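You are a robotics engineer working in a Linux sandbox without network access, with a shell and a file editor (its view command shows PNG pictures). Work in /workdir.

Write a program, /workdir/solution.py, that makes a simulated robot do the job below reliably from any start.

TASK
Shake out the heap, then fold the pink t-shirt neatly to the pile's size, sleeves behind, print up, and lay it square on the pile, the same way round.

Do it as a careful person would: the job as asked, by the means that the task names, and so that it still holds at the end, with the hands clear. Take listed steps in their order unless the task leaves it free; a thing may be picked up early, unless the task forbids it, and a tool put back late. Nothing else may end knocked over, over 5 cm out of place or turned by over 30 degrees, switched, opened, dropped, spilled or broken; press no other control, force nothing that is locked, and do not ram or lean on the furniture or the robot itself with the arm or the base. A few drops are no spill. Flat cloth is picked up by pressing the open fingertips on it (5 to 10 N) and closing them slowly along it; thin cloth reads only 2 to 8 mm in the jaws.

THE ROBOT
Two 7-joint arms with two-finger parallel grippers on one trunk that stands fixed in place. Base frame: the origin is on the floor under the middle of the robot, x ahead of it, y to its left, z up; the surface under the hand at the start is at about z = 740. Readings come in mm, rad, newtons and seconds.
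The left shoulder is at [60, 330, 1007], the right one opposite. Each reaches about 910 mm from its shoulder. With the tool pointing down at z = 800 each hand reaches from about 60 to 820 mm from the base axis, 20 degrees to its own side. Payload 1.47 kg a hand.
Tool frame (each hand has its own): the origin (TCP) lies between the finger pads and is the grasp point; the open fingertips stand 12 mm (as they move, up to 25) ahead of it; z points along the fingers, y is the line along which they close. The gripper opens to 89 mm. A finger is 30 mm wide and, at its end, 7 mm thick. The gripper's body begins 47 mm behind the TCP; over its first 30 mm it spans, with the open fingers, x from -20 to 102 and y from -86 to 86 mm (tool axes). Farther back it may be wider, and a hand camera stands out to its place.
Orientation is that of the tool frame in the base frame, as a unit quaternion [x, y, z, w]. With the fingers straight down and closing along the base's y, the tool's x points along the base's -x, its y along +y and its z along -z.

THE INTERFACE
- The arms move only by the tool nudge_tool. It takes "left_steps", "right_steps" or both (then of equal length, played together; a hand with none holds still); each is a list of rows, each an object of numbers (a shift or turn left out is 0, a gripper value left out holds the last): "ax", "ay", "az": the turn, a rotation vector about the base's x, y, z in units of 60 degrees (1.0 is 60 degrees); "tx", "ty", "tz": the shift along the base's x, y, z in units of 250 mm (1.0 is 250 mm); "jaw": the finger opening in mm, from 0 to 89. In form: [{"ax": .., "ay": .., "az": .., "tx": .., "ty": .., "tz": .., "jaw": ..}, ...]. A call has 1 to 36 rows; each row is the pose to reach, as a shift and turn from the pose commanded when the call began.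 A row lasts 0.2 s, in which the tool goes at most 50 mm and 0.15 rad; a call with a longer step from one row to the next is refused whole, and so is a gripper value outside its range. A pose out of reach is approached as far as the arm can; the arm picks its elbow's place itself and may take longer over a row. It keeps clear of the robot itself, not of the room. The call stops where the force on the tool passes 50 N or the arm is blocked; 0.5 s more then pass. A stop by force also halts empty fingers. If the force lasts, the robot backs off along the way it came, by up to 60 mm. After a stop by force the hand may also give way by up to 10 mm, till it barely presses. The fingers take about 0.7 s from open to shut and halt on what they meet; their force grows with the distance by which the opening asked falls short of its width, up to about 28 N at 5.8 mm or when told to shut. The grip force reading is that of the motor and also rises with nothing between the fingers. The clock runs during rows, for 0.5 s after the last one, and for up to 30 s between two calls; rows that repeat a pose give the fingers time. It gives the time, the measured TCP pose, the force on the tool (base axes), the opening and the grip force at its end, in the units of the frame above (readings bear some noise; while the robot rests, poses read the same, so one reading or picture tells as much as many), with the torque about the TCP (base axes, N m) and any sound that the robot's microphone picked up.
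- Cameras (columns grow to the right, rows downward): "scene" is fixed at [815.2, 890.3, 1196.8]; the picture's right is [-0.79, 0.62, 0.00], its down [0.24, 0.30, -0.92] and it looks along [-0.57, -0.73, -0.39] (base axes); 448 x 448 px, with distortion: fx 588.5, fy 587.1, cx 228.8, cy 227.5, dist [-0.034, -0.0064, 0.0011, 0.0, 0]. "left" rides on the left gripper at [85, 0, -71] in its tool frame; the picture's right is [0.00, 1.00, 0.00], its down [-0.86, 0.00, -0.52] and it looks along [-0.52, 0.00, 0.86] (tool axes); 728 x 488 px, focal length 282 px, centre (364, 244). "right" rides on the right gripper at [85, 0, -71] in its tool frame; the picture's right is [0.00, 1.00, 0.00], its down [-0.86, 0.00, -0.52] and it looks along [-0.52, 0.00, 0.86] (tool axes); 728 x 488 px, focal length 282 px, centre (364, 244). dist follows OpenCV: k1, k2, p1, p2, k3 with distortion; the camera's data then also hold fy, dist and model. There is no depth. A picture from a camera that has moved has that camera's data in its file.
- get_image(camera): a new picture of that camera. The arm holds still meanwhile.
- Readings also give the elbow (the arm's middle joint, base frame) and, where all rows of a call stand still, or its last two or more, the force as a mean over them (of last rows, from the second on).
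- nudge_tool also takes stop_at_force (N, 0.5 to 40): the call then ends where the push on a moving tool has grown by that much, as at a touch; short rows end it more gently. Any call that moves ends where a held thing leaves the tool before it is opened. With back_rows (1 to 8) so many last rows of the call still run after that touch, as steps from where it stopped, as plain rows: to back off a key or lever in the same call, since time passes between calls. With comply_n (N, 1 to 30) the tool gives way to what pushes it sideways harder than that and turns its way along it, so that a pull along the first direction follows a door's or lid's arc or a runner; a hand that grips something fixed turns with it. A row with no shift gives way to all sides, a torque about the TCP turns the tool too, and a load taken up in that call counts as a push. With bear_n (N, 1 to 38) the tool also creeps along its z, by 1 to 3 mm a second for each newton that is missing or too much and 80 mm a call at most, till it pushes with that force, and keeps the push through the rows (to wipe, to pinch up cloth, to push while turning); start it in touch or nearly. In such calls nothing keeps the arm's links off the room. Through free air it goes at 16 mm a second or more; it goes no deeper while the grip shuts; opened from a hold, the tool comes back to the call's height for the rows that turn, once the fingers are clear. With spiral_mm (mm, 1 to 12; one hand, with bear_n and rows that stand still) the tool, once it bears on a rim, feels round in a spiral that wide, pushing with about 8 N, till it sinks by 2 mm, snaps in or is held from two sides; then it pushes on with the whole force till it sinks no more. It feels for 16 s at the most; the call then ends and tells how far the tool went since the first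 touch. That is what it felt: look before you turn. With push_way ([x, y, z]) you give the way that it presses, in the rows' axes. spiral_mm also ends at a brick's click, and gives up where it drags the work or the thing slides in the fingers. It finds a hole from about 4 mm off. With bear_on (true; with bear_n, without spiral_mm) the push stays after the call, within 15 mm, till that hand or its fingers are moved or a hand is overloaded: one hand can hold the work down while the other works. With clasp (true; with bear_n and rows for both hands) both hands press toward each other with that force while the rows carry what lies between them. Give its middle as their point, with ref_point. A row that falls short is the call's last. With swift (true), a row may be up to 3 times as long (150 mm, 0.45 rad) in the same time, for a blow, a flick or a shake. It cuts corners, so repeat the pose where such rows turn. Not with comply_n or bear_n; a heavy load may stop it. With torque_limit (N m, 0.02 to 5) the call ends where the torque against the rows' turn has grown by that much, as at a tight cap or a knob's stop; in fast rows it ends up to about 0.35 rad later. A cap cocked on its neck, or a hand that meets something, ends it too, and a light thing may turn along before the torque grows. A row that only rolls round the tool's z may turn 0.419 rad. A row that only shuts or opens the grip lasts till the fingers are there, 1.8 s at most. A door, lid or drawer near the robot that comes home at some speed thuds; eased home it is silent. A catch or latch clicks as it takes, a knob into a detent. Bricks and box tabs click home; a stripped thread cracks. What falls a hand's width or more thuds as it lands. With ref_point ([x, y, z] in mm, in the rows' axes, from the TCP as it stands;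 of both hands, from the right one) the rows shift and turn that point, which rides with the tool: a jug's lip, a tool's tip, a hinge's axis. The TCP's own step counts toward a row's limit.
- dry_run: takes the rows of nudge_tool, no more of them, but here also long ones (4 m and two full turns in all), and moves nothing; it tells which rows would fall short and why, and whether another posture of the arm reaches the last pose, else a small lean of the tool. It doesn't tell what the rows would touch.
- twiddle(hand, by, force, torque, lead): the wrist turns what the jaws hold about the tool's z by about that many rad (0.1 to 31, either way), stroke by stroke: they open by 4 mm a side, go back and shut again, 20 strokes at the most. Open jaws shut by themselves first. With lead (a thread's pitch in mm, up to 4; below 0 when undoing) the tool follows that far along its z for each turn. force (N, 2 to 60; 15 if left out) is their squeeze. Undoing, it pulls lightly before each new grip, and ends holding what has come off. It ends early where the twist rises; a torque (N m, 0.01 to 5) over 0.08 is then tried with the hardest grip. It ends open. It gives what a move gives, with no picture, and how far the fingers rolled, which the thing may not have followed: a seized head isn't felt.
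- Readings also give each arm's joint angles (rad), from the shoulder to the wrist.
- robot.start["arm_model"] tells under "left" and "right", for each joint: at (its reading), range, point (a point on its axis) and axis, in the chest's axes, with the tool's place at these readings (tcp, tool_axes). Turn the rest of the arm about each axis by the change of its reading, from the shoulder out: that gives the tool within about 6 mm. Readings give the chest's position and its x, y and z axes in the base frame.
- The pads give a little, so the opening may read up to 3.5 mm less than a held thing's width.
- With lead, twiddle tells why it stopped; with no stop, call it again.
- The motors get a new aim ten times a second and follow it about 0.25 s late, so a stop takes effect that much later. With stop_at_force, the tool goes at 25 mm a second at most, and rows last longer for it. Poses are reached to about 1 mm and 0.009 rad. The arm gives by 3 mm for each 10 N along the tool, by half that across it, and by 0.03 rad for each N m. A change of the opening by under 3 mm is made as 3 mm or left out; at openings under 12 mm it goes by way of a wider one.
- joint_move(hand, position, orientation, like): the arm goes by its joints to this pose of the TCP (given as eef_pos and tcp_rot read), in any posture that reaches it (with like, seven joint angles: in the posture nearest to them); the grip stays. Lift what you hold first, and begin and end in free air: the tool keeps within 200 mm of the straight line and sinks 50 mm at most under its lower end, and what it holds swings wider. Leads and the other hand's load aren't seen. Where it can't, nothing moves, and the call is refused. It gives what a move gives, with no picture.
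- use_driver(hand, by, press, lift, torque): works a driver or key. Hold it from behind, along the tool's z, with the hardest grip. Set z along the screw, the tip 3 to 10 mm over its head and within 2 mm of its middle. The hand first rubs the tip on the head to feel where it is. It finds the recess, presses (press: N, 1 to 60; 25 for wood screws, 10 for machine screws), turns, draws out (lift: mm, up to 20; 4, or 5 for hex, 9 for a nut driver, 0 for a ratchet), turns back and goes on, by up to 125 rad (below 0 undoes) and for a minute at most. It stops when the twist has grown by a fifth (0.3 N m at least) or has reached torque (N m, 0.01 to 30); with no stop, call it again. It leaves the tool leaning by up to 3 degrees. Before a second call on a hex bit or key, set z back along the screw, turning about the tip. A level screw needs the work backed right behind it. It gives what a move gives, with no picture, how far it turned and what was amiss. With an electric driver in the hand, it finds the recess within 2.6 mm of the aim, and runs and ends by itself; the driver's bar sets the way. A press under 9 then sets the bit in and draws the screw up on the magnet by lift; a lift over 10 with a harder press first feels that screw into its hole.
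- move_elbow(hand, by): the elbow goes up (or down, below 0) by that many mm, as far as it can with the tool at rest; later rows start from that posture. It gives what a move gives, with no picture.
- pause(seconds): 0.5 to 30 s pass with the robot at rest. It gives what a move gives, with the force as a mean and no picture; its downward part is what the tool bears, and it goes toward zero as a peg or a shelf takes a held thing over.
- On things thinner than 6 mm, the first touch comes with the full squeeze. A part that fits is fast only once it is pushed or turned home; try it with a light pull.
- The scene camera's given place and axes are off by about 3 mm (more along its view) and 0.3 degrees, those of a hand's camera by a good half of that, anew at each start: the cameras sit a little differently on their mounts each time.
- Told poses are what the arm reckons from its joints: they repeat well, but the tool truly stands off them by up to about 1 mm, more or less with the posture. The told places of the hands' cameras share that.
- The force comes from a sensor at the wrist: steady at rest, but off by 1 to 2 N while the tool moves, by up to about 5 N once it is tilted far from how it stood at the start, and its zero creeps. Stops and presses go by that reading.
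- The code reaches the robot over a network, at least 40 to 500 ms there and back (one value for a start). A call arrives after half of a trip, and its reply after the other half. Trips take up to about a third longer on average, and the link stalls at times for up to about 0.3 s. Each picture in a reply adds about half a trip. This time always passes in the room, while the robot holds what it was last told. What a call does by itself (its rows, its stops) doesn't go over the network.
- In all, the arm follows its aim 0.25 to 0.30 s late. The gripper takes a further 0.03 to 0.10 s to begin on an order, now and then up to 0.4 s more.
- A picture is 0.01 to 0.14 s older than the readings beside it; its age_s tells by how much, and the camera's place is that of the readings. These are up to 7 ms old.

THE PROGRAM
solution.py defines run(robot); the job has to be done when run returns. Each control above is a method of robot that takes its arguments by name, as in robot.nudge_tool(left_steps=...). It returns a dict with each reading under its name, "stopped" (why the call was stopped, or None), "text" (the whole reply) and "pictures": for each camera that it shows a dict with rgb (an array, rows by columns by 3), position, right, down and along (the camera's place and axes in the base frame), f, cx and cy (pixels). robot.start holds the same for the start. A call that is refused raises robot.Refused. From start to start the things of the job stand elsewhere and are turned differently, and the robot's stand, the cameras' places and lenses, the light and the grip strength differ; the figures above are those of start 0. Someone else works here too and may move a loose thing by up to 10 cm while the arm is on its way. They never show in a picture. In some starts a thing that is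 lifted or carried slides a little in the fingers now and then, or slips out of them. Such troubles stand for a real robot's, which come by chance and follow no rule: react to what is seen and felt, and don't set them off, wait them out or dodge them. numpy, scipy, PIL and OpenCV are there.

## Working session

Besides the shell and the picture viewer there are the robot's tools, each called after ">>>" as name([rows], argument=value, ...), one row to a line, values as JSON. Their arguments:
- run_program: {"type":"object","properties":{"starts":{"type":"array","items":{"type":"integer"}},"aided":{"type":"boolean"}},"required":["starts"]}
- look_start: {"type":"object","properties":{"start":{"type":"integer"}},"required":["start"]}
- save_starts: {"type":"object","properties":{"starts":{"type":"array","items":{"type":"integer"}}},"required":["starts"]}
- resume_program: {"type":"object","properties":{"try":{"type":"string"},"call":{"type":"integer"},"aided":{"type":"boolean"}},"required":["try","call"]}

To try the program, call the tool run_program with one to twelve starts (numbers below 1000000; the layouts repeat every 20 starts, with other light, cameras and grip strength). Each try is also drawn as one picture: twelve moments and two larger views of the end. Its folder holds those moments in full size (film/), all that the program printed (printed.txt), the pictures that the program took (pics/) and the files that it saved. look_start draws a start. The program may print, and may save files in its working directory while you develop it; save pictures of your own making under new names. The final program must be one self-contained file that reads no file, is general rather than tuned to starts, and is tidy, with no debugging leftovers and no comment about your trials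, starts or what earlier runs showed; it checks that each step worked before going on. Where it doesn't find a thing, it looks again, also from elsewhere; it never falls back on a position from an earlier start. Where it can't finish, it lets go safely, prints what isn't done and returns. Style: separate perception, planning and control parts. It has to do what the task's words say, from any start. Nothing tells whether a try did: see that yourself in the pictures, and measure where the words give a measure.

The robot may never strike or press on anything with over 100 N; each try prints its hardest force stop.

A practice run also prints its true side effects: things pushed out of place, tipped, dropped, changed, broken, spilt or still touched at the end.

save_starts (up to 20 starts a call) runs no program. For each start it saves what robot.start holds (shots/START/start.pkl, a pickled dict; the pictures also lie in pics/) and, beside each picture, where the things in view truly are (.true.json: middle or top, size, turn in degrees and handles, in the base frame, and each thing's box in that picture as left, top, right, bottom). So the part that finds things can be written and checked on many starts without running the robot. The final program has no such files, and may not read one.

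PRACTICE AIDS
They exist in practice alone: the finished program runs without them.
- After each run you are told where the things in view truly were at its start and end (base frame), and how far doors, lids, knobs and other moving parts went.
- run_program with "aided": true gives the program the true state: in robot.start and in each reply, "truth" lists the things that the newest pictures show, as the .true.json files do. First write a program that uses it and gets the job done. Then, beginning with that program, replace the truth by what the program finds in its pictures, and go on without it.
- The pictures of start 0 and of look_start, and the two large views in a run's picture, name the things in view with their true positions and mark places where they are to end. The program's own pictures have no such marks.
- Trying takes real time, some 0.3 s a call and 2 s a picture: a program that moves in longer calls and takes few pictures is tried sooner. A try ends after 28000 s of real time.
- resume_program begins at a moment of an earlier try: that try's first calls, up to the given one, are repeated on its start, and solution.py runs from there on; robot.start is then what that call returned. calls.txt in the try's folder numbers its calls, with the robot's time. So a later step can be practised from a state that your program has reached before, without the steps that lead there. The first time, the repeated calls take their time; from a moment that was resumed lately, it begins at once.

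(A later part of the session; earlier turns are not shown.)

View /workdir/view/m.png

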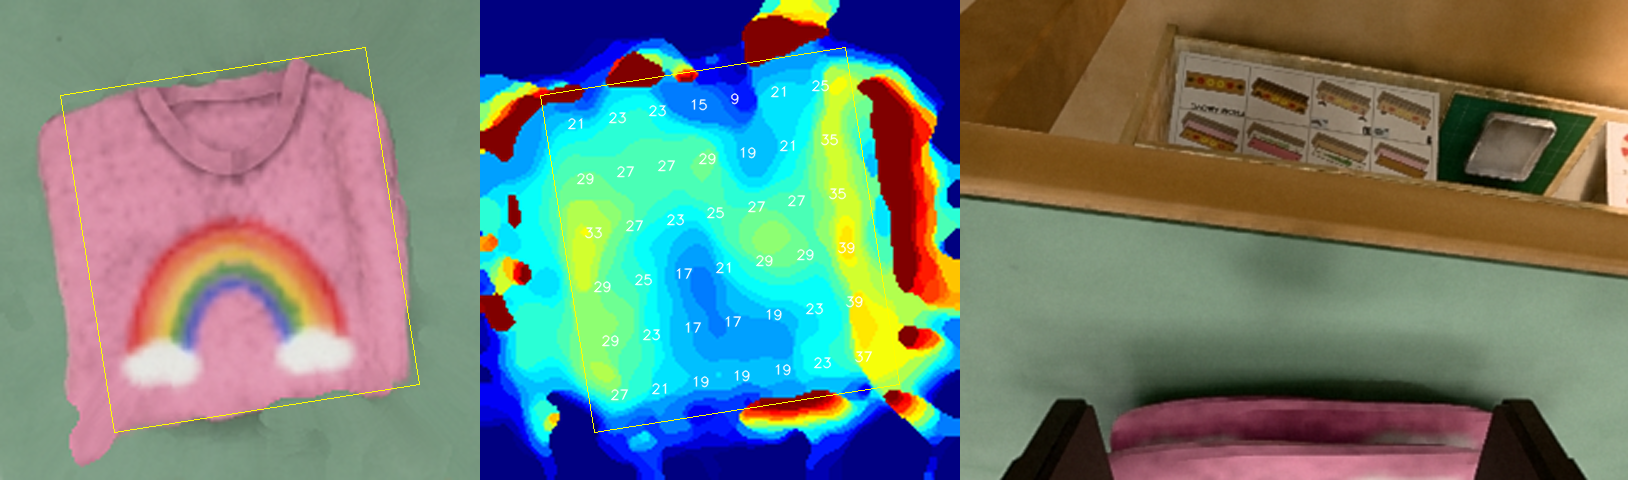

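```bash
cd /workdir; ls; ls dev dev/src; wc -l dev/src/*.py; cat dev/build.sh; cat dev/src/a_head.py dev/src/b_perception.py
```

```text
dev
pics
runs
shots
solution.py
start0
view
dev:
build.sh
exp.sh
fin.sh
kin.py
lib0.py
mock.py
mont.py
pile.py
src
stereo.py
td.py
util.py

dev/src:
a_head.py
b_perception.py
c_planning.py
d_control.py
e_job.py
x0.py
x1.py
x2.py
xx.py
z_debug.py
   37 dev/src/a_head.py
  215 dev/src/b_perception.py
  106 dev/src/c_planning.py
  124 dev/src/d_control.py
  127 dev/src/e_job.py
   37 dev/src/x0.py
    7 dev/src/x1.py
   19 dev/src/x2.py
   63 dev/src/xx.py
   36 dev/src/z_debug.py
  771 total
#!/bin/bash
cd /workdir/dev/src
if [ "$1" = final ]; then cat a_*.py b_*.py c_*.py d_*.py e_*.py > ../../solution.py
else cat a_*.py b_*.py c_*.py d_*.py e_*.py $1 z_debug.py > ../../solution.py; fi
"""Shake out a crumpled t-shirt, fold it to the size of a pile and lay it on that pile.

Lengths are in mm, angles in degrees and places in the robot's base frame.
"""
from dataclasses import dataclass, replace

import cv2
import numpy as np
from scipy import ndimage, optimize
from scipy.spatial.transform import Rotation

HANDS = ("left", "right")
SHOULDER = {"left": np.array([60.0, 330.0]), "right": np.array([60.0, -330.0])}
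SHOULDER_Z = 1007.0
TABLE_Z = 740.0


class Setback(Exception):
    """A step did not work out, and the job has to be taken up again from a fresh look."""


def unit(angle):
    return np.array([np.cos(np.radians(angle)), np.sin(np.radians(angle))])


def bearing(vector):
    return float(np.degrees(np.arctan2(vector[1], vector[0])))


def wrapped(angle):
    return (angle + 180.0) % 360.0 - 180.0


def length(vector):
    return float(np.linalg.norm(vector))


# ======================================================================================
# Perception
# ======================================================================================

CELL = 2.0                                   # side of a cell of the table map
MAP_X = np.arange(200.0, 950.0, CELL)        # rows of the map
MAP_Y = np.arange(-160.0, 1040.0, CELL)      # columns of the map
MAP_XY = np.stack(np.meshgrid(MAP_X, MAP_Y, indexing="ij"), axis=-1)


def to_cells(points):
    """Table points as OpenCV (column, row) coordinates of the map."""
    return ((np.asarray(points) - MAP_XY[0, 0]) / CELL)[..., ::-1]


def from_cells(cells):
    return np.asarray(cells, float)[..., ::-1] * CELL + MAP_XY[0, 0]


def disc(radius):
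    size = 2 * int(round(radius / CELL)) + 1
    return cv2.getStructuringElement(cv2.MORPH_ELLIPSE, (size, size))


def grown(mask, by):
    """The mask grown by so many mm, or shrunk if that is negative."""
    change = cv2.dilate if by > 0 else cv2.erode
    return change(mask.astype(np.uint8), disc(abs(by))) > 0


def filled(polygon):
    mask = np.zeros(MAP_XY.shape[:2], np.uint8)
    cv2.fillPoly(mask, [np.round(to_cells(polygon) * 8).astype(np.int32)], 1, shift=3)
    return mask > 0


def area_of(mask):
    return float(mask.sum()) * CELL**2


def outline_of(mask):
    contours, _ = cv2.findContours(mask.astype(np.uint8), cv2.RETR_EXTERNAL, cv2.CHAIN_APPROX_NONE)
    return from_cells(max(contours, key=cv2.contourArea)[:, 0])


def pieces_of(mask, least_area):
    """The connected parts of a mask, the largest first."""
    labels, count = ndimage.label(mask)
    pieces = [labels == k for k in 1 + np.flatnonzero(np.bincount(labels.ravel())[1:] * CELL**2 >= least_area)]
    return sorted(pieces, key=area_of, reverse=True)


class TableView:
    """A hand camera's picture, mapped onto a level plane and sorted by colour."""

    def __init__(self, picture, height=5.0):
        self.picture = picture
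        self.rgb, self.seen = self._mapped(picture, TABLE_Z + height)
        logs = np.log(cv2.GaussianBlur(self.rgb, (0, 0), 0.6) + 4.0)
        red, blue = logs[..., 0] - logs[..., 1], logs[..., 2] - logs[..., 1]
        greenish = self.seen & (red < -0.03) & (self.rgb[..., 1] > 35)
        if not greenish.any():
            raise Setback("the table is not in the picture")
        # Measured against the table's own colour, hues do not depend on light or camera.
        self.red, self.blue = red - np.median(red[greenish]), blue - np.median(blue[greenish])
        self.light = logs[..., 1] - np.median(logs[..., 1][greenish])
        bare = self.seen & (np.hypot(self.red, self.blue) < 0.2) & (self.light > -1.2)
        self.table = self._table_top(bare)
        self.pink = self.seen & (self.red > 0.32) & (self.blue > 0.08) & (self.light > -1.6)
        self.cloth = self._cloth(bare)

    @staticmethod
    def _mapped(picture, z):
        rays = np.dstack([MAP_XY, np.full(MAP_XY.shape[:2], z)]) - picture["position"]
        depth = np.maximum(rays @ picture["along"], 1e-3)
        across, down = rays @ picture["right"] / depth, rays @ picture["down"] / depth
        col, row = picture["cx"] + picture["f"] * across, picture["cy"] + picture["f"] * down
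        rows, cols = picture["rgb"].shape[:2]
        inside = (col > 1) & (col < cols - 2) & (row > 1) & (row < rows - 2)
        clear_of_open_fingers = (down < 0.155) | ((np.abs(across) < 0.34) & (down < 0.6))
        rgb = cv2.remap(picture["rgb"].astype(np.float32), col.astype(np.float32), row.astype(np.float32),
                        cv2.INTER_LINEAR)
        return rgb, inside & clear_of_open_fingers

    @staticmethod
    def _table_top(bare):
        pieces = pieces_of(grown(bare, -4), 5000)
        if not pieces:
            raise Setback("the table is not in the picture")
        hull = cv2.convexHull(np.vstack([outline_of(piece) for piece in pieces]).astype(np.float32))
        return filled(hull[:, 0])

    def _cloth(self, bare):
        """Pink, with the colours of the print in it or at its edge."""
        pink = grown(grown(self.pink, -2), 2)
        printed = self.table & self.seen & ~bare & (self.light > -0.9) & ~self.pink
        printed = grown(grown(printed, -4), 4) & grown(pink, 40)
        cloth = grown(grown(pink | printed, 3), -3)
        holes = ndimage.binary_fill_holes(cloth) & ~cloth
        return cloth | (holes & ~grown(grown(holes & bare, -8), 10))

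    def near_edge(self):
        """The x of the table's edge on the robot's side."""
        return float(MAP_XY[self.table][:, 0].min()) - 4.0

    def warm_print(self, within):
        """The print's orange and yellow."""
        return within & (self.red > 0.15) & (self.blue < -0.25)


@dataclass
class Pile:
    centre: np.ndarray
    collar_way: float       # bearing from the middle toward the collar
    length: float
    width: float
    height: float
    footprint: np.ndarray   # cells of the map that it covers


@dataclass
class Shirt:
    view: TableView
    mask: np.ndarray
    outline: np.ndarray

    @property
    def centre(self):
        return MAP_XY[self.mask].mean(axis=0)

    def farthest(self, way, among=None):
        """The point of the outline that lies farthest along a bearing."""
        points = self.outline if among is None else among
        reach = points @ unit(way)
        return points[reach > reach.max() - 2.0].mean(axis=0)

    def inward(self, point, depth):
        """A point that lies so far inside the outline from a point on it."""
        near = self.mask & (np.linalg.norm(MAP_XY - point, axis=-1) < 30)
        way = MAP_XY[near].mean(axis=0) - point
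        return point + way / max(length(way), 1e-6) * depth


def find_pile_mask(view):
    """The piece of cloth that shows the most of the print."""
    pieces = pieces_of(view.cloth, 15000)
    if not pieces:
        return None
    return max(pieces, key=lambda piece: area_of(view.warm_print(piece)))


def find_shirt(view, pile_mask):
    """The largest piece of cloth apart from the pile."""
    pieces = pieces_of(view.cloth, 4000)
    apart = [piece for piece in pieces if (piece & pile_mask).sum() < 0.1 * piece.sum()]
    if not apart:
        apart = pieces_of(view.cloth & ~grown(pile_mask, 12), 4000)
    return Shirt(view, apart[0], outline_of(apart[0])) if apart else None


# One half of the shirt as it lies flat: (along the body from the hem, across from its middle).
HEM, ARMPIT, CUFF_LOW, CUFF_TOP, SHOULDER_END, COLLAR_SIDE, COLLAR_BACK = np.array(
    [[0, 136], [225, 140], [228, 187], [288, 205], [325, 130], [378, 43], [371, 0]], float)


def both_halves(*points):
    half = np.array(points)
    return np.vstack([half, half[::-1] * [1, -1]])


BODY_SHAPE = both_halves(HEM, ARMPIT, SHOULDER_END, COLLAR_SIDE, COLLAR_BACK)
FLAT_SHAPE = both_halves(HEM, ARMPIT, CUFF_LOW, CUFF_TOP, SHOULDER_END, COLLAR_SIDE, COLLAR_BACK)


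@dataclass
class Frame:
    """Axes on the table: the first along a bearing, the second to the left of it."""
    origin: np.ndarray
    way: float

    def to_table(self, points):
        return self.origin + np.asarray(points, float) @ np.array([unit(self.way), unit(self.way + 90)])

    def from_table(self, points):
        return (np.asarray(points, float) - self.origin) @ np.array([unit(self.way), unit(self.way + 90)]).T


def match_flat_shape(shirt):
    """Where the flat pattern fits the shirt best, and how well (1 is a perfect fit)."""
    step, size = 6.0, 121
    axis = (np.arange(size) - size // 2) * step
    grid = np.stack(np.meshgrid(axis, axis, indexing="ij"), axis=-1)
    middle = np.array([190.0, 0.0])

    def drawn(shape):
        image = np.zeros((size, size), np.uint8)
        cells = ((shape - middle) / step + size // 2)[:, ::-1]
        return cv2.fillPoly(image, [np.round(cells * 8).astype(np.int32)], 1, shift=3) > 0

    body, flat = drawn(BODY_SHAPE), drawn(FLAT_SHAPE)
    near_sleeve = ndimage.binary_dilation(flat & ~body, iterations=5)
    weights = np.where(flat, 1.0, np.where(near_sleeve, 0.0, -1.5))
    weights = (weights + 1.5).astype(np.float32)[20:-20, 20:-20]
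    mask, centre, best = shirt.mask.astype(np.float32), shirt.centre, (-np.inf, None)
    for way in range(0, 360, 3):
        cells = to_cells(Frame(centre, way).to_table(grid)).astype(np.float32)
        turned = cv2.remap(mask, cells[..., 0], cells[..., 1], cv2.INTER_LINEAR)
        scores = cv2.matchTemplate(turned, weights, cv2.TM_CCORR) - 1.5 * turned.sum()
        row, col = np.unravel_index(np.argmax(scores), scores.shape)
        if scores[row, col] > best[0]:
            origin = Frame(centre, way).to_table((np.array([row, col]) - 20) * step - middle)
            best = (float(scores[row, col]), Frame(origin, float(way)))
    return best[1], best[0] / flat.sum()
```

```bash
cd /workdir; cat dev/src/c_planning.py dev/src/d_control.py dev/src/e_job.py dev/src/z_debug.py
```

```text
# ======================================================================================
# Planning
# ======================================================================================

FINGERTIP = 24.0            # the fingertips' place ahead of the TCP when they are nearly shut
WRIST_TO_TIP = (271.0, 76.0)  # from the wrist's centre: along the tool and across it
EASY_STRETCH = 620.0        # shoulder to wrist; the arm is straight at 649
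LEANS = np.arange(0.0, 61.0, 1.0)


def stretches(hand, point, height, toward=None, tilt=(0.0, 0.0)):
    """How far the wrist is from the shoulder when the fingers lean by each of LEANS, on top of a tilt."""
    offset = np.append(np.asarray(point) - SHOULDER[hand], TABLE_Z + height - SHOULDER_Z)
    leans = np.radians(np.outer(LEANS, unit(bearing(offset) if toward is None else toward)) + tilt)
    angles = np.linalg.norm(leans, axis=1, keepdims=True)
    fingers = np.hstack([leans * np.sinc(angles / np.pi), -np.cos(angles)])
    along = fingers @ offset
    return np.hypot(along - WRIST_TO_TIP[0], np.sqrt(offset @ offset - along**2) - WRIST_TO_TIP[1])


def least_lean(hand, point, height, toward=None, tilt=(0.0, 0.0)):
    stretch = stretches(hand, point, height, toward, tilt)
    return float(LEANS[np.argmax(stretch <= max(EASY_STRETCH, stretch.min()))])


def outward(hand, point):
    return bearing(np.asarray(point) - SHOULDER[hand])


def right_reaches(point):
    return length(point - SHOULDER["right"]) < 855.0


@dataclass
class Pose:
    """Where a hand's fingertips are, and how the hand stands."""
    point: np.ndarray
    height: float           # above the table
    heading: float          # bearing of the camera's side; the fingers close across it
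    lean: np.ndarray        # the way the fingers lean, as long as their angle to the vertical
    jaw: float

    def rotation(self):
        lean = Rotation.from_rotvec([self.lean[1], -self.lean[0], 0.0], degrees=True)
        return lean * Rotation.from_euler("xz", [180.0, self.heading], degrees=True)

    def tcp(self):
        return np.append(self.point, TABLE_Z + self.height) - self.rotation().apply([0, 0, FINGERTIP])

    def toward(self, other, share):
        mine, others = vars(self), vars(other)
        return Pose(**{name: mine[name] + (others[name] - mine[name]) * share for name in mine})

    def raised(self, by):
        return replace(self, height=self.height + by)


def reaching(hand, point, height, heading=None, jaw=0.0, tilt=(0.0, 0.0)):
    """A pose that leans away from the shoulder no more than its reach calls for."""
    out = outward(hand, point)
    lean = unit(out) * least_lean(hand, point, height, tilt=tilt) + tilt
    return Pose(np.asarray(point, float), height, out if heading is None else heading, lean, jaw)


def pinching(hand, point, heading, jaw):
    """A pose on the table with both fingertips level, heading as near as may be to the one asked."""
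    out = outward(hand, point)
    turn = wrapped(heading - out)
    if least_lean(hand, point, 60.0) > 0 or abs(turn) > 140:
        turn = (turn + 90) % 180 - 90
    while abs(turn) > 1 and least_lean(hand, point, 60.0, out + turn) > least_lean(hand, point, 60.0) + 6:
        turn -= np.sign(turn)
    lean = least_lean(hand, point, 60.0, out + turn)
    return Pose(np.asarray(point, float), 0.0, out + turn, unit(out + turn) * lean, jaw)


def two_hand_hold(frame, width, height):
    """The right hand at a frame's origin, the left one so far along its second axis."""
    return {"right": reaching("right", frame.origin, height),
            "left": reaching("left", frame.to_table([0, width]), height, frame.way + 90)}


LAY_HEIGHT, LAY_STROKE = 425.0, 430.0


def plan_lay_down(width, table_edge, pile_mask):
    """Where a two-handed lay-down toward the robot ends; the frame points back along the stroke."""
    clearance = ndimage.distance_transform_edt(~pile_mask) * CELL
    overhang = max(0.0, (460.0 - width) / 2)
    right_rim = np.vstack([np.linspace([0, -overhang], [170, -overhang], 8),
                           np.linspace([170, -overhang + 90], [LAY_STROKE, -overhang + 90], 8)])
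    right_rim[:, 1] = np.minimum(right_rim[:, 1], 0)

    def cost(frame):
        cells = to_cells(frame.to_table(right_rim))
        crowding = max(0.0, 45.0 - ndimage.map_coordinates(clearance, cells.T[::-1], order=0).min())
        stretch = max(stretches(hand, frame.to_table([along, side]), height).min()
                      for hand, side in (("right", 0.0), ("left", width))
                      for along, height in ((0.0, 0.0), (LAY_STROKE, LAY_HEIGHT)))
        return max(stretch, EASY_STRETCH) + 3.0 * crowding + 0.2 * abs(frame.way + 15) - 0.01 * frame.origin[1]

    frames = [Frame(np.array([table_edge + 25.0, y]), way)
              for y in np.arange(240.0, 450.0, 10.0) for way in np.arange(-40.0, 1.0, 5.0)]
    return min(frames, key=cost)


# ======================================================================================
# Control
# ======================================================================================

OPEN = 89.0
PINCH_JAW = 40.0
HELD_OPENING = 1.2      # shut fingers read more than this with cloth between them


class Arms:
    """Moves the hands through poses and keeps their latest readings."""

    def __init__(self, robot):
        self.robot = robot
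        self.readings = robot.start
        self.pose = {hand: self._measured(hand) for hand in HANDS}

    def _measured(self, hand):
        rotation = Rotation.from_quat(self.readings[hand + "_tcp_rot"])
        fingers = rotation.apply([0, 0, 1])
        tip = np.array(self.readings[hand + "_eef_pos"]) + FINGERTIP * fingers
        lean = unit(bearing(fingers)) * np.degrees(np.arctan2(length(fingers[:2]), -fingers[2]))
        upright = Rotation.from_rotvec([-lean[1], lean[0], 0.0], degrees=True) * rotation
        out = outward(hand, tip[:2])
        heading = out + wrapped(bearing(upright.apply([1, 0, 0])) - out)
        return Pose(tip[:2], tip[2] - TABLE_Z, heading, lean, self.readings[hand + "_opening"])

    def force(self, hand):
        return np.array(self.readings[hand + "_wrist_force"], float)

    def holds(self, hand):
        return self.pose[hand].jaw == 0 and self.readings[hand + "_opening"] > HELD_OPENING

    def picture(self, hand):
        return self.robot.get_image(camera=hand)["pictures"][hand]

    def wait(self, seconds):
        self.readings = self.robot.pause(seconds=seconds)

    def move(self, *stations, step=46.0, **options):
        """Goes through stations, each a {hand: Pose}, by rows of at most step mm.

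        Returns whether it was stopped; a stop that was not asked for is a Setback.
        """
        rows = self._rows(stations, step, 0.42 if options.get("swift") else 0.14)
        while rows:
            count = min(len(rows), 36)
            while any(abs(row[hand].heading - self.pose[hand].heading) > 150 for row in rows[:count] for hand in row):
                count -= 1
            if self._play(rows[:count], options):
                if "stop_at_force" not in options:
                    raise Setback("a move was stopped: " + str(self.readings["stopped"]))
                return True
            rows = rows[count:]
        return False

    def _rows(self, stations, step, turn):
        now = {hand: self.pose[hand] for hand in HANDS if any(hand in station for station in stations)}
        rows = []
        for station in stations:
            goal = {**now, **station}
            count = 1
            for hand in now:
                angle = np.radians(abs(goal[hand].heading - now[hand].heading)
                                   + length(goal[hand].lean - now[hand].lean))
                count = max(count, angle / turn, length(goal[hand].tcp() - now[hand].tcp()) / step)
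            count = int(np.ceil(count))
            rows += [{hand: now[hand].toward(goal[hand], (k + 1) / count) for hand in now} for k in range(count)]
            now = goal
        return rows

    def _play(self, rows, options):
        steps = {}
        for hand in rows[0]:
            base = self.pose[hand]
            origin, unturn, jaw = base.tcp(), base.rotation().inv(), base.jaw
            steps[hand + "_steps"] = []
            for pose in (row[hand] for row in rows):
                values = np.append((pose.tcp() - origin) / 250.0,
                                   (pose.rotation() * unturn).as_rotvec(degrees=True) / 60.0)
                step = dict(zip(("tx", "ty", "tz", "ax", "ay", "az"), values.tolist()))
                if abs(pose.jaw - jaw) > 1e-6:
                    step["jaw"] = jaw = float(np.clip(pose.jaw, 0.0, OPEN))
                steps[hand + "_steps"].append(step)
        self.readings = self.robot.nudge_tool(**steps, **options)
        stopped = bool(self.readings["stopped"])
        for hand, goal in rows[-1].items():
            measured = self._measured(hand)
            if stopped or length(measured.tcp() - goal.tcp()) > 12.0:
                stopped = True
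                turned = (measured.rotation() * goal.rotation().inv()).magnitude() > 0.03
                goal = replace(measured if turned else goal, point=measured.point, height=measured.height,
                               jaw=goal.jaw if goal.jaw == self.pose[hand].jaw else measured.jaw)
            self.pose[hand] = goal
        return stopped

    def set_jaws(self, hands, jaw):
        self.move({hand: replace(self.pose[hand], jaw=jaw) for hand in hands})

    def pinch(self, poses, clear_height=12.0):
        """Presses the open fingertips on the cloth and shuts them slowly."""
        self.move({hand: pose.raised(clear_height + 0.25 * length(pose.lean)) for hand, pose in poses.items()})
        for hand, pose in poses.items():
            self.move({hand: pose.raised(-12.0)}, stop_at_force=4.0)
        self.move(*[{hand: replace(self.pose[hand].raised(-0.7), jaw=pose.jaw * share) for hand, pose in poses.items()}
                    for share in (0.67, 0.33, 0.0)])

    def pull_taut(self, way, most):
        """Draws the left hand along a bearing till the cloth between the hands is straight."""
        start = self.pose["left"]
        goal = reaching("left", start.point + unit(way) * most, start.height, start.heading)
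        for _ in range(3):
            if not self.move({"left": goal}, stop_at_force=2.5):
                break
            if (self.force("right") - self.force("left"))[:2] @ unit(way) > 2.0:
                break
        return length(self.pose["left"].point - self.pose["right"].point)

    def shake(self, hands, depth, times=2):
        top = {hand: self.pose[hand] for hand in hands}
        low = {hand: pose.raised(-depth) for hand, pose in top.items()}
        self.move(*[low, low, top, top] * times, step=145.0, swift=True)


# ======================================================================================
# The job
# ======================================================================================

RIGHT_PARKED = reaching("right", [400.0, -130.0], 330.0, jaw=OPEN)


class Job:
    def __init__(self, robot):
        self.arms = Arms(robot)
        self.pile_mask = None
        self.table_edge = None

    def look(self, y=480.0):
        pose = Pose(np.array([506.0, y]), 477.0, 0.0, np.array([15.0, 0.0]), OPEN)
        clear = {hand: replace(self.arms.pose[hand], height=max(self.arms.pose[hand].height, 110.0)) for hand in HANDS}
        self.arms.move(clear, {"left": pose, "right": RIGHT_PARKED})
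        view = TableView(self.arms.picture("left"))
        if self.pile_mask is None:
            self.pile_mask, self.table_edge = find_pile_mask(view), view.near_edge()
        return find_shirt(view, self.pile_mask)

    def take(self, poses, clear_height=12.0):
        self.arms.move({hand: pose.raised(90.0) for hand, pose in poses.items()})
        self.arms.pinch(poses, clear_height)
        self.check_hold(poses)

    def check_hold(self, hands):
        if not all(self.arms.holds(hand) for hand in hands):
            raise Setback("the cloth is not in the fingers")

    def let_go(self, hands):
        self.arms.set_jaws(hands, PINCH_JAW)

    def draw_out(self, shirt, tip):
        point = shirt.inward(tip, 10.0)
        self.take({"left": pinching("left", point, bearing(tip - point), PINCH_JAW)}, 25.0)
        arms = self.arms
        end = np.array([self.table_edge + 110.0, 330.0])
        start = end + unit(75) * 450
        arms.move({"left": arms.pose["left"].raised(150.0)}, {"left": reaching("left", [450.0, 500.0], 540.0, 75.0)})
        self.check_hold(["left"])
        arms.shake(["left"], 130.0)
        arms.move({"left": reaching("left", start, 480.0, 75.0)}, {"left": reaching("left", end, 15.0, 75.0)})
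        self.let_go(["left"])

    def shake_out(self, right_point, left_point):
        arms = self.arms
        way = bearing(left_point - right_point)
        width = length(left_point - right_point)
        self.take({"right": pinching("right", right_point, outward("right", right_point), PINCH_JAW),
                   "left": pinching("left", left_point, way, PINCH_JAW)}, 18.0)
        twist = 180.0 * round((arms.pose["left"].heading - way) / 180.0)
        middle = Frame(np.array([400.0, 290.0]), -15.0)

        def hold(frame, width, height):
            poses = two_hand_hold(frame, width, height)
            return {**poses, "left": replace(poses["left"], heading=poses["left"].heading + twist)}

        halfway = Frame((right_point + middle.origin) / 2, (way - 90 + middle.way) / 2)
        arms.move({hand: arms.pose[hand].raised(60.0) for hand in HANDS}, hold(halfway, width, 280.0),
                  hold(middle, width, 490.0))
        self.check_hold(HANDS)
        width = arms.pull_taut(middle.way + 90, 500.0 - width) - 10.0
        print("width", width)
        arms.move(hold(middle, width, 490.0))
        arms.shake(HANDS, 100.0)
        end = plan_lay_down(width, self.table_edge, self.pile_mask)
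        start = Frame(end.to_table([LAY_STROKE, 0.0]), end.way)
        print("lay", end)
        arms.move(hold(start, width, LAY_HEIGHT), hold(start, width, LAY_HEIGHT), hold(end, width, 20.0), step=40.0)
        self.check_hold(HANDS)
        self.let_go(HANDS)
        return end, width

    def recover(self):
        arms = self.arms
        holding = [hand for hand in HANDS if arms.holds(hand)]
        if len(holding) == 2:
            arms.set_jaws(["right"], PINCH_JAW)
            holding = ["left"]
        for hand in holding:
            if arms.pose[hand].height > 60:
                arms.move({hand: reaching(hand, [430.0, 380.0], 30.0, arms.pose[hand].heading)})
        self.let_go(HANDS)

    def run(self):
        last = None
        for k in range(5):
            shirt = self.look()
            frame, fit = match_flat_shape(shirt)
            print("look", k, round(area_of(shirt.mask)), frame, round(fit, 3), area_of(shirt.view.warm_print(shirt.mask)))
            o = shirt.outline
            try:
                if k == 0:
                    self.draw_out(shirt, o[np.argmax(np.linalg.norm(o - shirt.centre, axis=1))])
                    continue
                if k == 4:
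                    break
                zone = o[[right_reaches(p) for p in o]]
                if last is None:
                    d = np.linalg.norm(zone[:, None] - o[None], axis=-1)
                    i, j = np.unravel_index(np.argmax(d), d.shape)
                    a, b = zone[i], o[j]
                elif fit > 0.62:
                    corners = []
                    for side in (1, -1):
                        corners.append(shirt.farthest(frame.way + side * 135))
                    for side in (-1, 1):
                        local = frame.from_table(o)
                        corners.append(shirt.farthest(frame.way + side * 65, o[local[:, 0] > 190]))
                    pairs = [(2, 3), (3, 2), (0, 1), (1, 0), (0, 3), (3, 0), (1, 2), (2, 1)]
                    pairs = [p for p in pairs if right_reaches(corners[p[0]]) and -60 < bearing(corners[p[1]] - corners[p[0]]) < 170]
                    print("corners", np.round(corners).tolist(), pairs[:1])
                    a, b = corners[pairs[0][0]], corners[pairs[0][1]]
                else:
                    a, b = shirt.farthest(last.way - 120, zone), shirt.farthest(last.way)
                print("pair", a.round(), b.round())
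                last, _ = self.shake_out(shirt.inward(a, 10.0), shirt.inward(b, 10.0))
            except Setback as setback:
                print("setback", setback)
                last = None
                self.recover()


def run(robot):
    Job(robot).run()


import sys as _sys, time as _time, traceback as _tb
class _Spy:
    def __init__(s, robot):
        s._r = robot; s.start = robot.start; s.Refused = robot.Refused; s.n = 0; s.t = 0; s.k = 0
    def __getattr__(s, name):
        f = getattr(s._r, name)
        def call(**kw):
            t0 = _time.time(); r = f(**kw); s.n += 1; s.t = r.get('time', s.t)
            who = [fr.name for fr in _tb.extract_stack()[:-1] if fr.filename.endswith('solution.py')]
            who = '/'.join(w for w in who if w not in ('run', '_play', 'move', 'picture', '_run'))
            line = f"#{s.n} t={s.t:.1f} r={_time.time()-t0:.0f} {who}"
            if name == 'get_image':
                c = kw['camera']; p = r['pictures'][c]; s.k += 1
                T = [{k: t[k] for k in ('own_corners', 'neck', 'lies_open', 'top_z')} for t in r.get('truth', []) if 'neck' in t]
                line += f" PIC{s.k} {c} {T[0] if T else ''}"
            else:
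                for h in HANDS:
                    if h + '_steps' in kw or name != 'nudge_tool':
                        line += f" | {h[0].upper()}{len(kw.get(h + '_steps', []))} {[round(v) for v in r[h+'_eef_pos']]} F{r[h+'_wrist_force']} j{r[h+'_opening']} q{[round(v,1) for v in r[h+'_joint angles']]}".replace(', ', ',')
                if r.get('stopped') and 'as much as was asked' not in r['stopped']: line += ' STOP ' + r['stopped'][:150]
                extra = [l[:200] for l in r['text'].split('\n') if l and not l.startswith(('left_', 'right_', 'chest', 'time', 'stopped')) and 'joints allow' not in l]
                if extra: line += ' TEXT ' + str(extra)
            print(line)
            return r
        return call
_run = run
def run(robot):
    real = _sys.stdout; _sys.stdout = open('log.txt', 'w', buffering=1)
    try:
        _run(_Spy(robot))
    except Exception as e:
        _tb.print_exc(file=_sys.stdout); print('CRASH', repr(e)[:100], file=real)
    finally:
        _sys.stdout = real
```

```bash
cd /workdir; cat dev/src/x0.py dev/src/x2.py dev/src/x1.py; cat dev/stereo.py dev/util.py dev/td.py dev/fin.sh dev/pile.py
```

```text
def find_pile_mask(view):
    pieces = pieces_of(view.cloth, 15000)
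    return min(pieces, key=lambda p: MAP_XY[p][:, 1].mean())

def pinch(self, poses, clear_height=12.0):
    self.move({hand: pose.raised(clear_height + 0.25 * length(pose.lean)) for hand, pose in poses.items()})
    for hand, pose in poses.items():
        self.move({hand: pose.raised(-12.0)}, stop_at_force=5.0)
    self.move(*[{hand: replace(self.pose[hand].raised(-1.7 + 0.3 * k), jaw=pose.jaw * share) for hand, pose in poses.items()}
                for k, share in enumerate((1.0, 0.7, 0.4, 0.0))])
Arms.pinch = pinch

class Hold:
    def __init__(self, job, rp, lp, final_way=70.0, jaw=PINCH_JAW, clear=15.0):
        way = bearing(lp - rp)
        self.way = way + 360 if way < -100 else way
        self.width = length(lp - rp)
        turn = final_way - self.way
        self.poses = {}
        for hand, p in (("right", rp), ("left", lp)):
            opts = [pinching(hand, p, way + k, jaw) for k in (0, 180)]
            self.poses[hand] = min(opts, key=lambda q: abs(q.heading - outward(hand, p)) + abs(q.heading + turn - (55 if hand == "right" else 30)))
        print(self.poses)
        self.frame = Frame(rp, self.way - 90)
        job.take(self.poses, clear)
    def at(self, fr, h, u=0.0):
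        t = fr.way + 90 - self.way
        return {"right": reaching("right", fr.to_table([u, 0]), h, self.poses["right"].heading + t),
                "left": reaching("left", fr.to_table([u, self.width]), h, self.poses["left"].heading + t)}

def mid(a, b):
    return Frame((a.origin + b.origin) / 2, (a.way + b.way) / 2)

def near_tip(shirt, p, way, r=60):
    o = shirt.outline
    return shirt.farthest(way, o[np.linalg.norm(o - p, axis=1) < r])

G = Frame(np.array([455.0, 70.0]), 9.0)
def at(v, h, dv=0.0, dh=0.0):
    return {"right": reaching("right", G.to_table([-79, v + dv]), 41 + h + dh, G.way + 180, 0.0, unit(G.way) * 12),
            "left": reaching("left", G.to_table([61, v]), 41 + h, G.way, 0.0, unit(G.way) * -12)}
def inspect(arms):
    arms.move({h: arms.pose[h].raised(80) for h in HANDS})
    arms.move({"right": reaching("right", [300.0, -200.0], 250.0, 180.0, OPEN)}, {"left": Pose(np.array([430.0, 70.0]), 260.0, 0.0, np.array([22.0, 0.0]), OPEN)})
    arms.picture("left")
    for d in (50, -100):
        arms.move({"left": replace(arms.pose["left"], point=arms.pose["left"].point + [0, d])})
        arms.picture("left")
    arms.move({"left": reaching("left", [450.0, 350.0], 300.0, 0.0, OPEN)}, {"right": Pose(np.array([315.0, 50.0]), 35.0, 189.0, unit(9) * 20, OPEN).raised(120)}, {"right": Pose(np.array([315.0, 50.0]), 35.0, 189.0, unit(9) * 20, OPEN)})
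    arms.picture("right")
    arms.move({"right": arms.pose["right"].raised(120)}, {"right": reaching("right", [300.0, -200.0], 250.0, 180.0, OPEN)})
def start(robot):
    job = Job(robot)
    for h in HANDS: job.arms.pose[h].jaw = 0.0
    return job, job.arms

def run(robot):
    job, arms = start(robot)
    arms.move(at(-50, 322), at(-50, 322), at(30, 255), at(190, 120), at(190, 120), step=25.0)
    arms.move(at(130, 130), at(60, 128), at(20, 108), at(-45, 45), at(-68, 20), step=25.0)
    job.let_go(HANDS)
    inspect(arms)
import sys; sys.path.insert(0,'/workdir/dev')
from util import *
import numpy as np, cv2
def heights(fs,cx,cy,half=140,res=1.5):
    kw=dict(x0=cx-half,x1=cx+half,y0=cy-half,y1=cy+half,res=res)
    ps=[load(f) for f in fs]; zs=np.arange(738,850,2.0); C=[]; I=[]
    for z in zs:
        ims=[topdown(p,z,**kw).astype(np.float32) for p in ps]; I.append(ims[0])
        hp=[cv2.GaussianBlur(np.log(i+5),(0,0),0.7)-cv2.GaussianBlur(np.log(i+5),(0,0),4) for i in ims]
        c=sum(np.minimum(np.abs(hp[0]-h).sum(-1),0.15) for h in hp[1:])
        C.append(cv2.GaussianBlur(c,(0,0),4))
    k=np.argmin(C,0); H=cv2.medianBlur(zs[k].astype(np.float32),5)
    k=np.clip(((H-738)/2).astype(int),0,len(zs)-1)
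    return H,np.take_along_axis(np.array(I),k[None,...,None],0)[0],kw
def show(fs,cx,cy,way,w=480):
    H,I,kw=heights(fs,cx,cy)
    col=cv2.applyColorMap(np.uint8(np.clip((H-781)/60,0,1)*255),cv2.COLORMAP_JET)
    out=[]
    for im in (np.uint8(I)[:,:,::-1],col):
        im=cv2.resize(im,(w,w),interpolation=cv2.INTER_CUBIC); s=w/280
        c,sn=np.cos(np.radians(way)),np.sin(np.radians(way))
        P=np.array([[u*c-v*sn,u*sn+v*c] for u,v in ((99.5,90),(99.5,-90),(-99.5,-90),(-99.5,90))])
        cv2.polylines(im,[np.int32(np.c_[140-P[:,1],140-P[:,0]]*s)],True,(0,255,255),1); out.append(im)
    for u in range(-80,81,32):
        for v in range(-72,73,24):
            x,y=u*c-v*sn,u*sn+v*c
            cv2.putText(out[1],str(int(H[int((140-x)/1.5),int((140-y)/1.5)]-781)),(int((140-y)*s)-9,int((140-x)*s)+5),0,0.45,(255,255,255),1,cv2.LINE_AA)
    return np.hstack(out)
import numpy as np, cv2, pickle, json
def project(p,P):
    d=np.asarray(P,float)-np.asarray(p['position'])
    z=d@np.asarray(p['along']); x=d@np.asarray(p['right'])/z; y=d@np.asarray(p['down'])/z
    if p.get('dist') is not None:
        k1,k2,p1,p2,k3=p['dist']; r2=x*x+y*y; s=1+k1*r2+k2*r2*r2+k3*r2**3
        x,y=x*s+2*p1*x*y+p2*(r2+2*x*x), y*s+p1*(r2+2*y*y)+2*p2*x*y
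    return p['cx']+p['f']*x, p['cy']+p.get('fy',p['f'])*y, z
def topdown(p,z=740,x0=100,x1=1000,y0=-250,y1=1150,res=1.0):
    xs=np.arange(x1,x0,-res); ys=np.arange(y1,y0,-res)
    X,Y=np.meshgrid(xs,ys,indexing='ij')
    u,v,d=project(p,np.stack([X,Y,np.full_like(X,z)],-1))
    u[d<=0]=-1
    return cv2.remap(np.ascontiguousarray(p['rgb']),u.astype('f4'),v.astype('f4'),cv2.INTER_LINEAR)
def grid(im,x0=100,x1=1000,y0=-250,y1=1150,res=1.0,step=100):
    im=im.copy()
    for x in range(int(np.ceil(x0/step))*step,x1+1,step):
        r=int((x1-x)/res); cv2.line(im,(0,r),(im.shape[1],r),(255,255,255),1); cv2.putText(im,str(x),(2,r-2),0,0.45,(255,255,0),1)
    for y in range(int(np.ceil(y0/step))*step,y1+1,step):
        c=int((y1-y)/res); cv2.line(im,(c,0),(c,im.shape[0]),(255,255,255),1); cv2.putText(im,str(y),(c+2,12),0,0.45,(255,255,0),1)
    return im
def load(f):
    p=json.load(open(f.replace('.png','.json'))); p['rgb']=cv2.imread(f)[:,:,::-1].copy()
    for k in ('position','right','down','along'): p[k]=np.array(p[k])
    return p
import sys,glob; sys.path.insert(0,'/workdir/dev')
from util import *
from mont import mont
cols=int(sys.argv[1]); w=int(sys.argv[2]); fs=sys.argv[3:]
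kw=dict(x0=250,x1=850,y0=150,y1=800,res=650/w)
ims=[grid(topdown(load(f),745,**kw),**kw)[:,:,::-1].copy() for f in fs]
mont(ims,cols,w,'/workdir/view/m.png',[' '*5+f.replace('runs/','').replace('/pics','').replace('.png','').replace('start','s') for f in fs])
#!/bin/bash
cd /workdir; date; R=$(ls -d runs/$1*); cut -c1-260 $R/log.txt | sed 's/q\[[^]]*\]//g' | grep -E "PIC.* right|STOP|TEXT|Error|Setback|^[^#]" | cut -c1-200
python3 - <<PY
import sys; sys.path.insert(0,'dev')
import cv2, numpy as np, glob
from stereo import show
L=sorted(glob.glob('$R/pics/*left.png')); R=sorted(glob.glob('$R/pics/*right.png'))
rows=[np.hstack([show(L[3*k:3*k+3],455,70,9),cv2.resize(cv2.imread(R[k])[60:340,170:560],(668,480),interpolation=cv2.INTER_CUBIC)]) for k in range(len(R))]
cv2.imwrite('view/m.png',np.vstack(rows))
PY
import sys; sys.path.insert(0,'/workdir/dev')
from util import *
from mont import mont
import numpy as np, cv2
# usage: pile.py cols w  file:z:cx:cy:way ...
cols=int(sys.argv[1]); w=int(sys.argv[2]); ims=[]; names=[]
for a in sys.argv[3:]:
    f,z,cx,cy,way=a.split(':'); z,cx,cy,way=map(float,(z,cx,cy,way))
    kw=dict(x0=cx-160,x1=cx+160,y0=cy-160,y1=cy+160,res=320/w)
    im=topdown(load(f),z,**kw)[:,:,::-1].copy()
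    c,s=np.cos(np.radians(way)),np.sin(np.radians(way))
    for (L,W,col) in ((99.5,90,(0,255,255)),(124.5,115,(255,0,0))):
        P=np.array([[u*c-v*s,u*s+v*c] for u,v in ((L,W),(L,-W),(-L,-W),(-L,W))])
        cv2.polylines(im,[np.int32(np.c_[(160-P[:,1]),(160-P[:,0])]/kw['res'])],True,col,1)
    ims.append(im); names.append(f.replace('runs/','').replace('/pics','').replace('start','s'))
mont(ims,cols,w,'/workdir/view/m.png',names)
```

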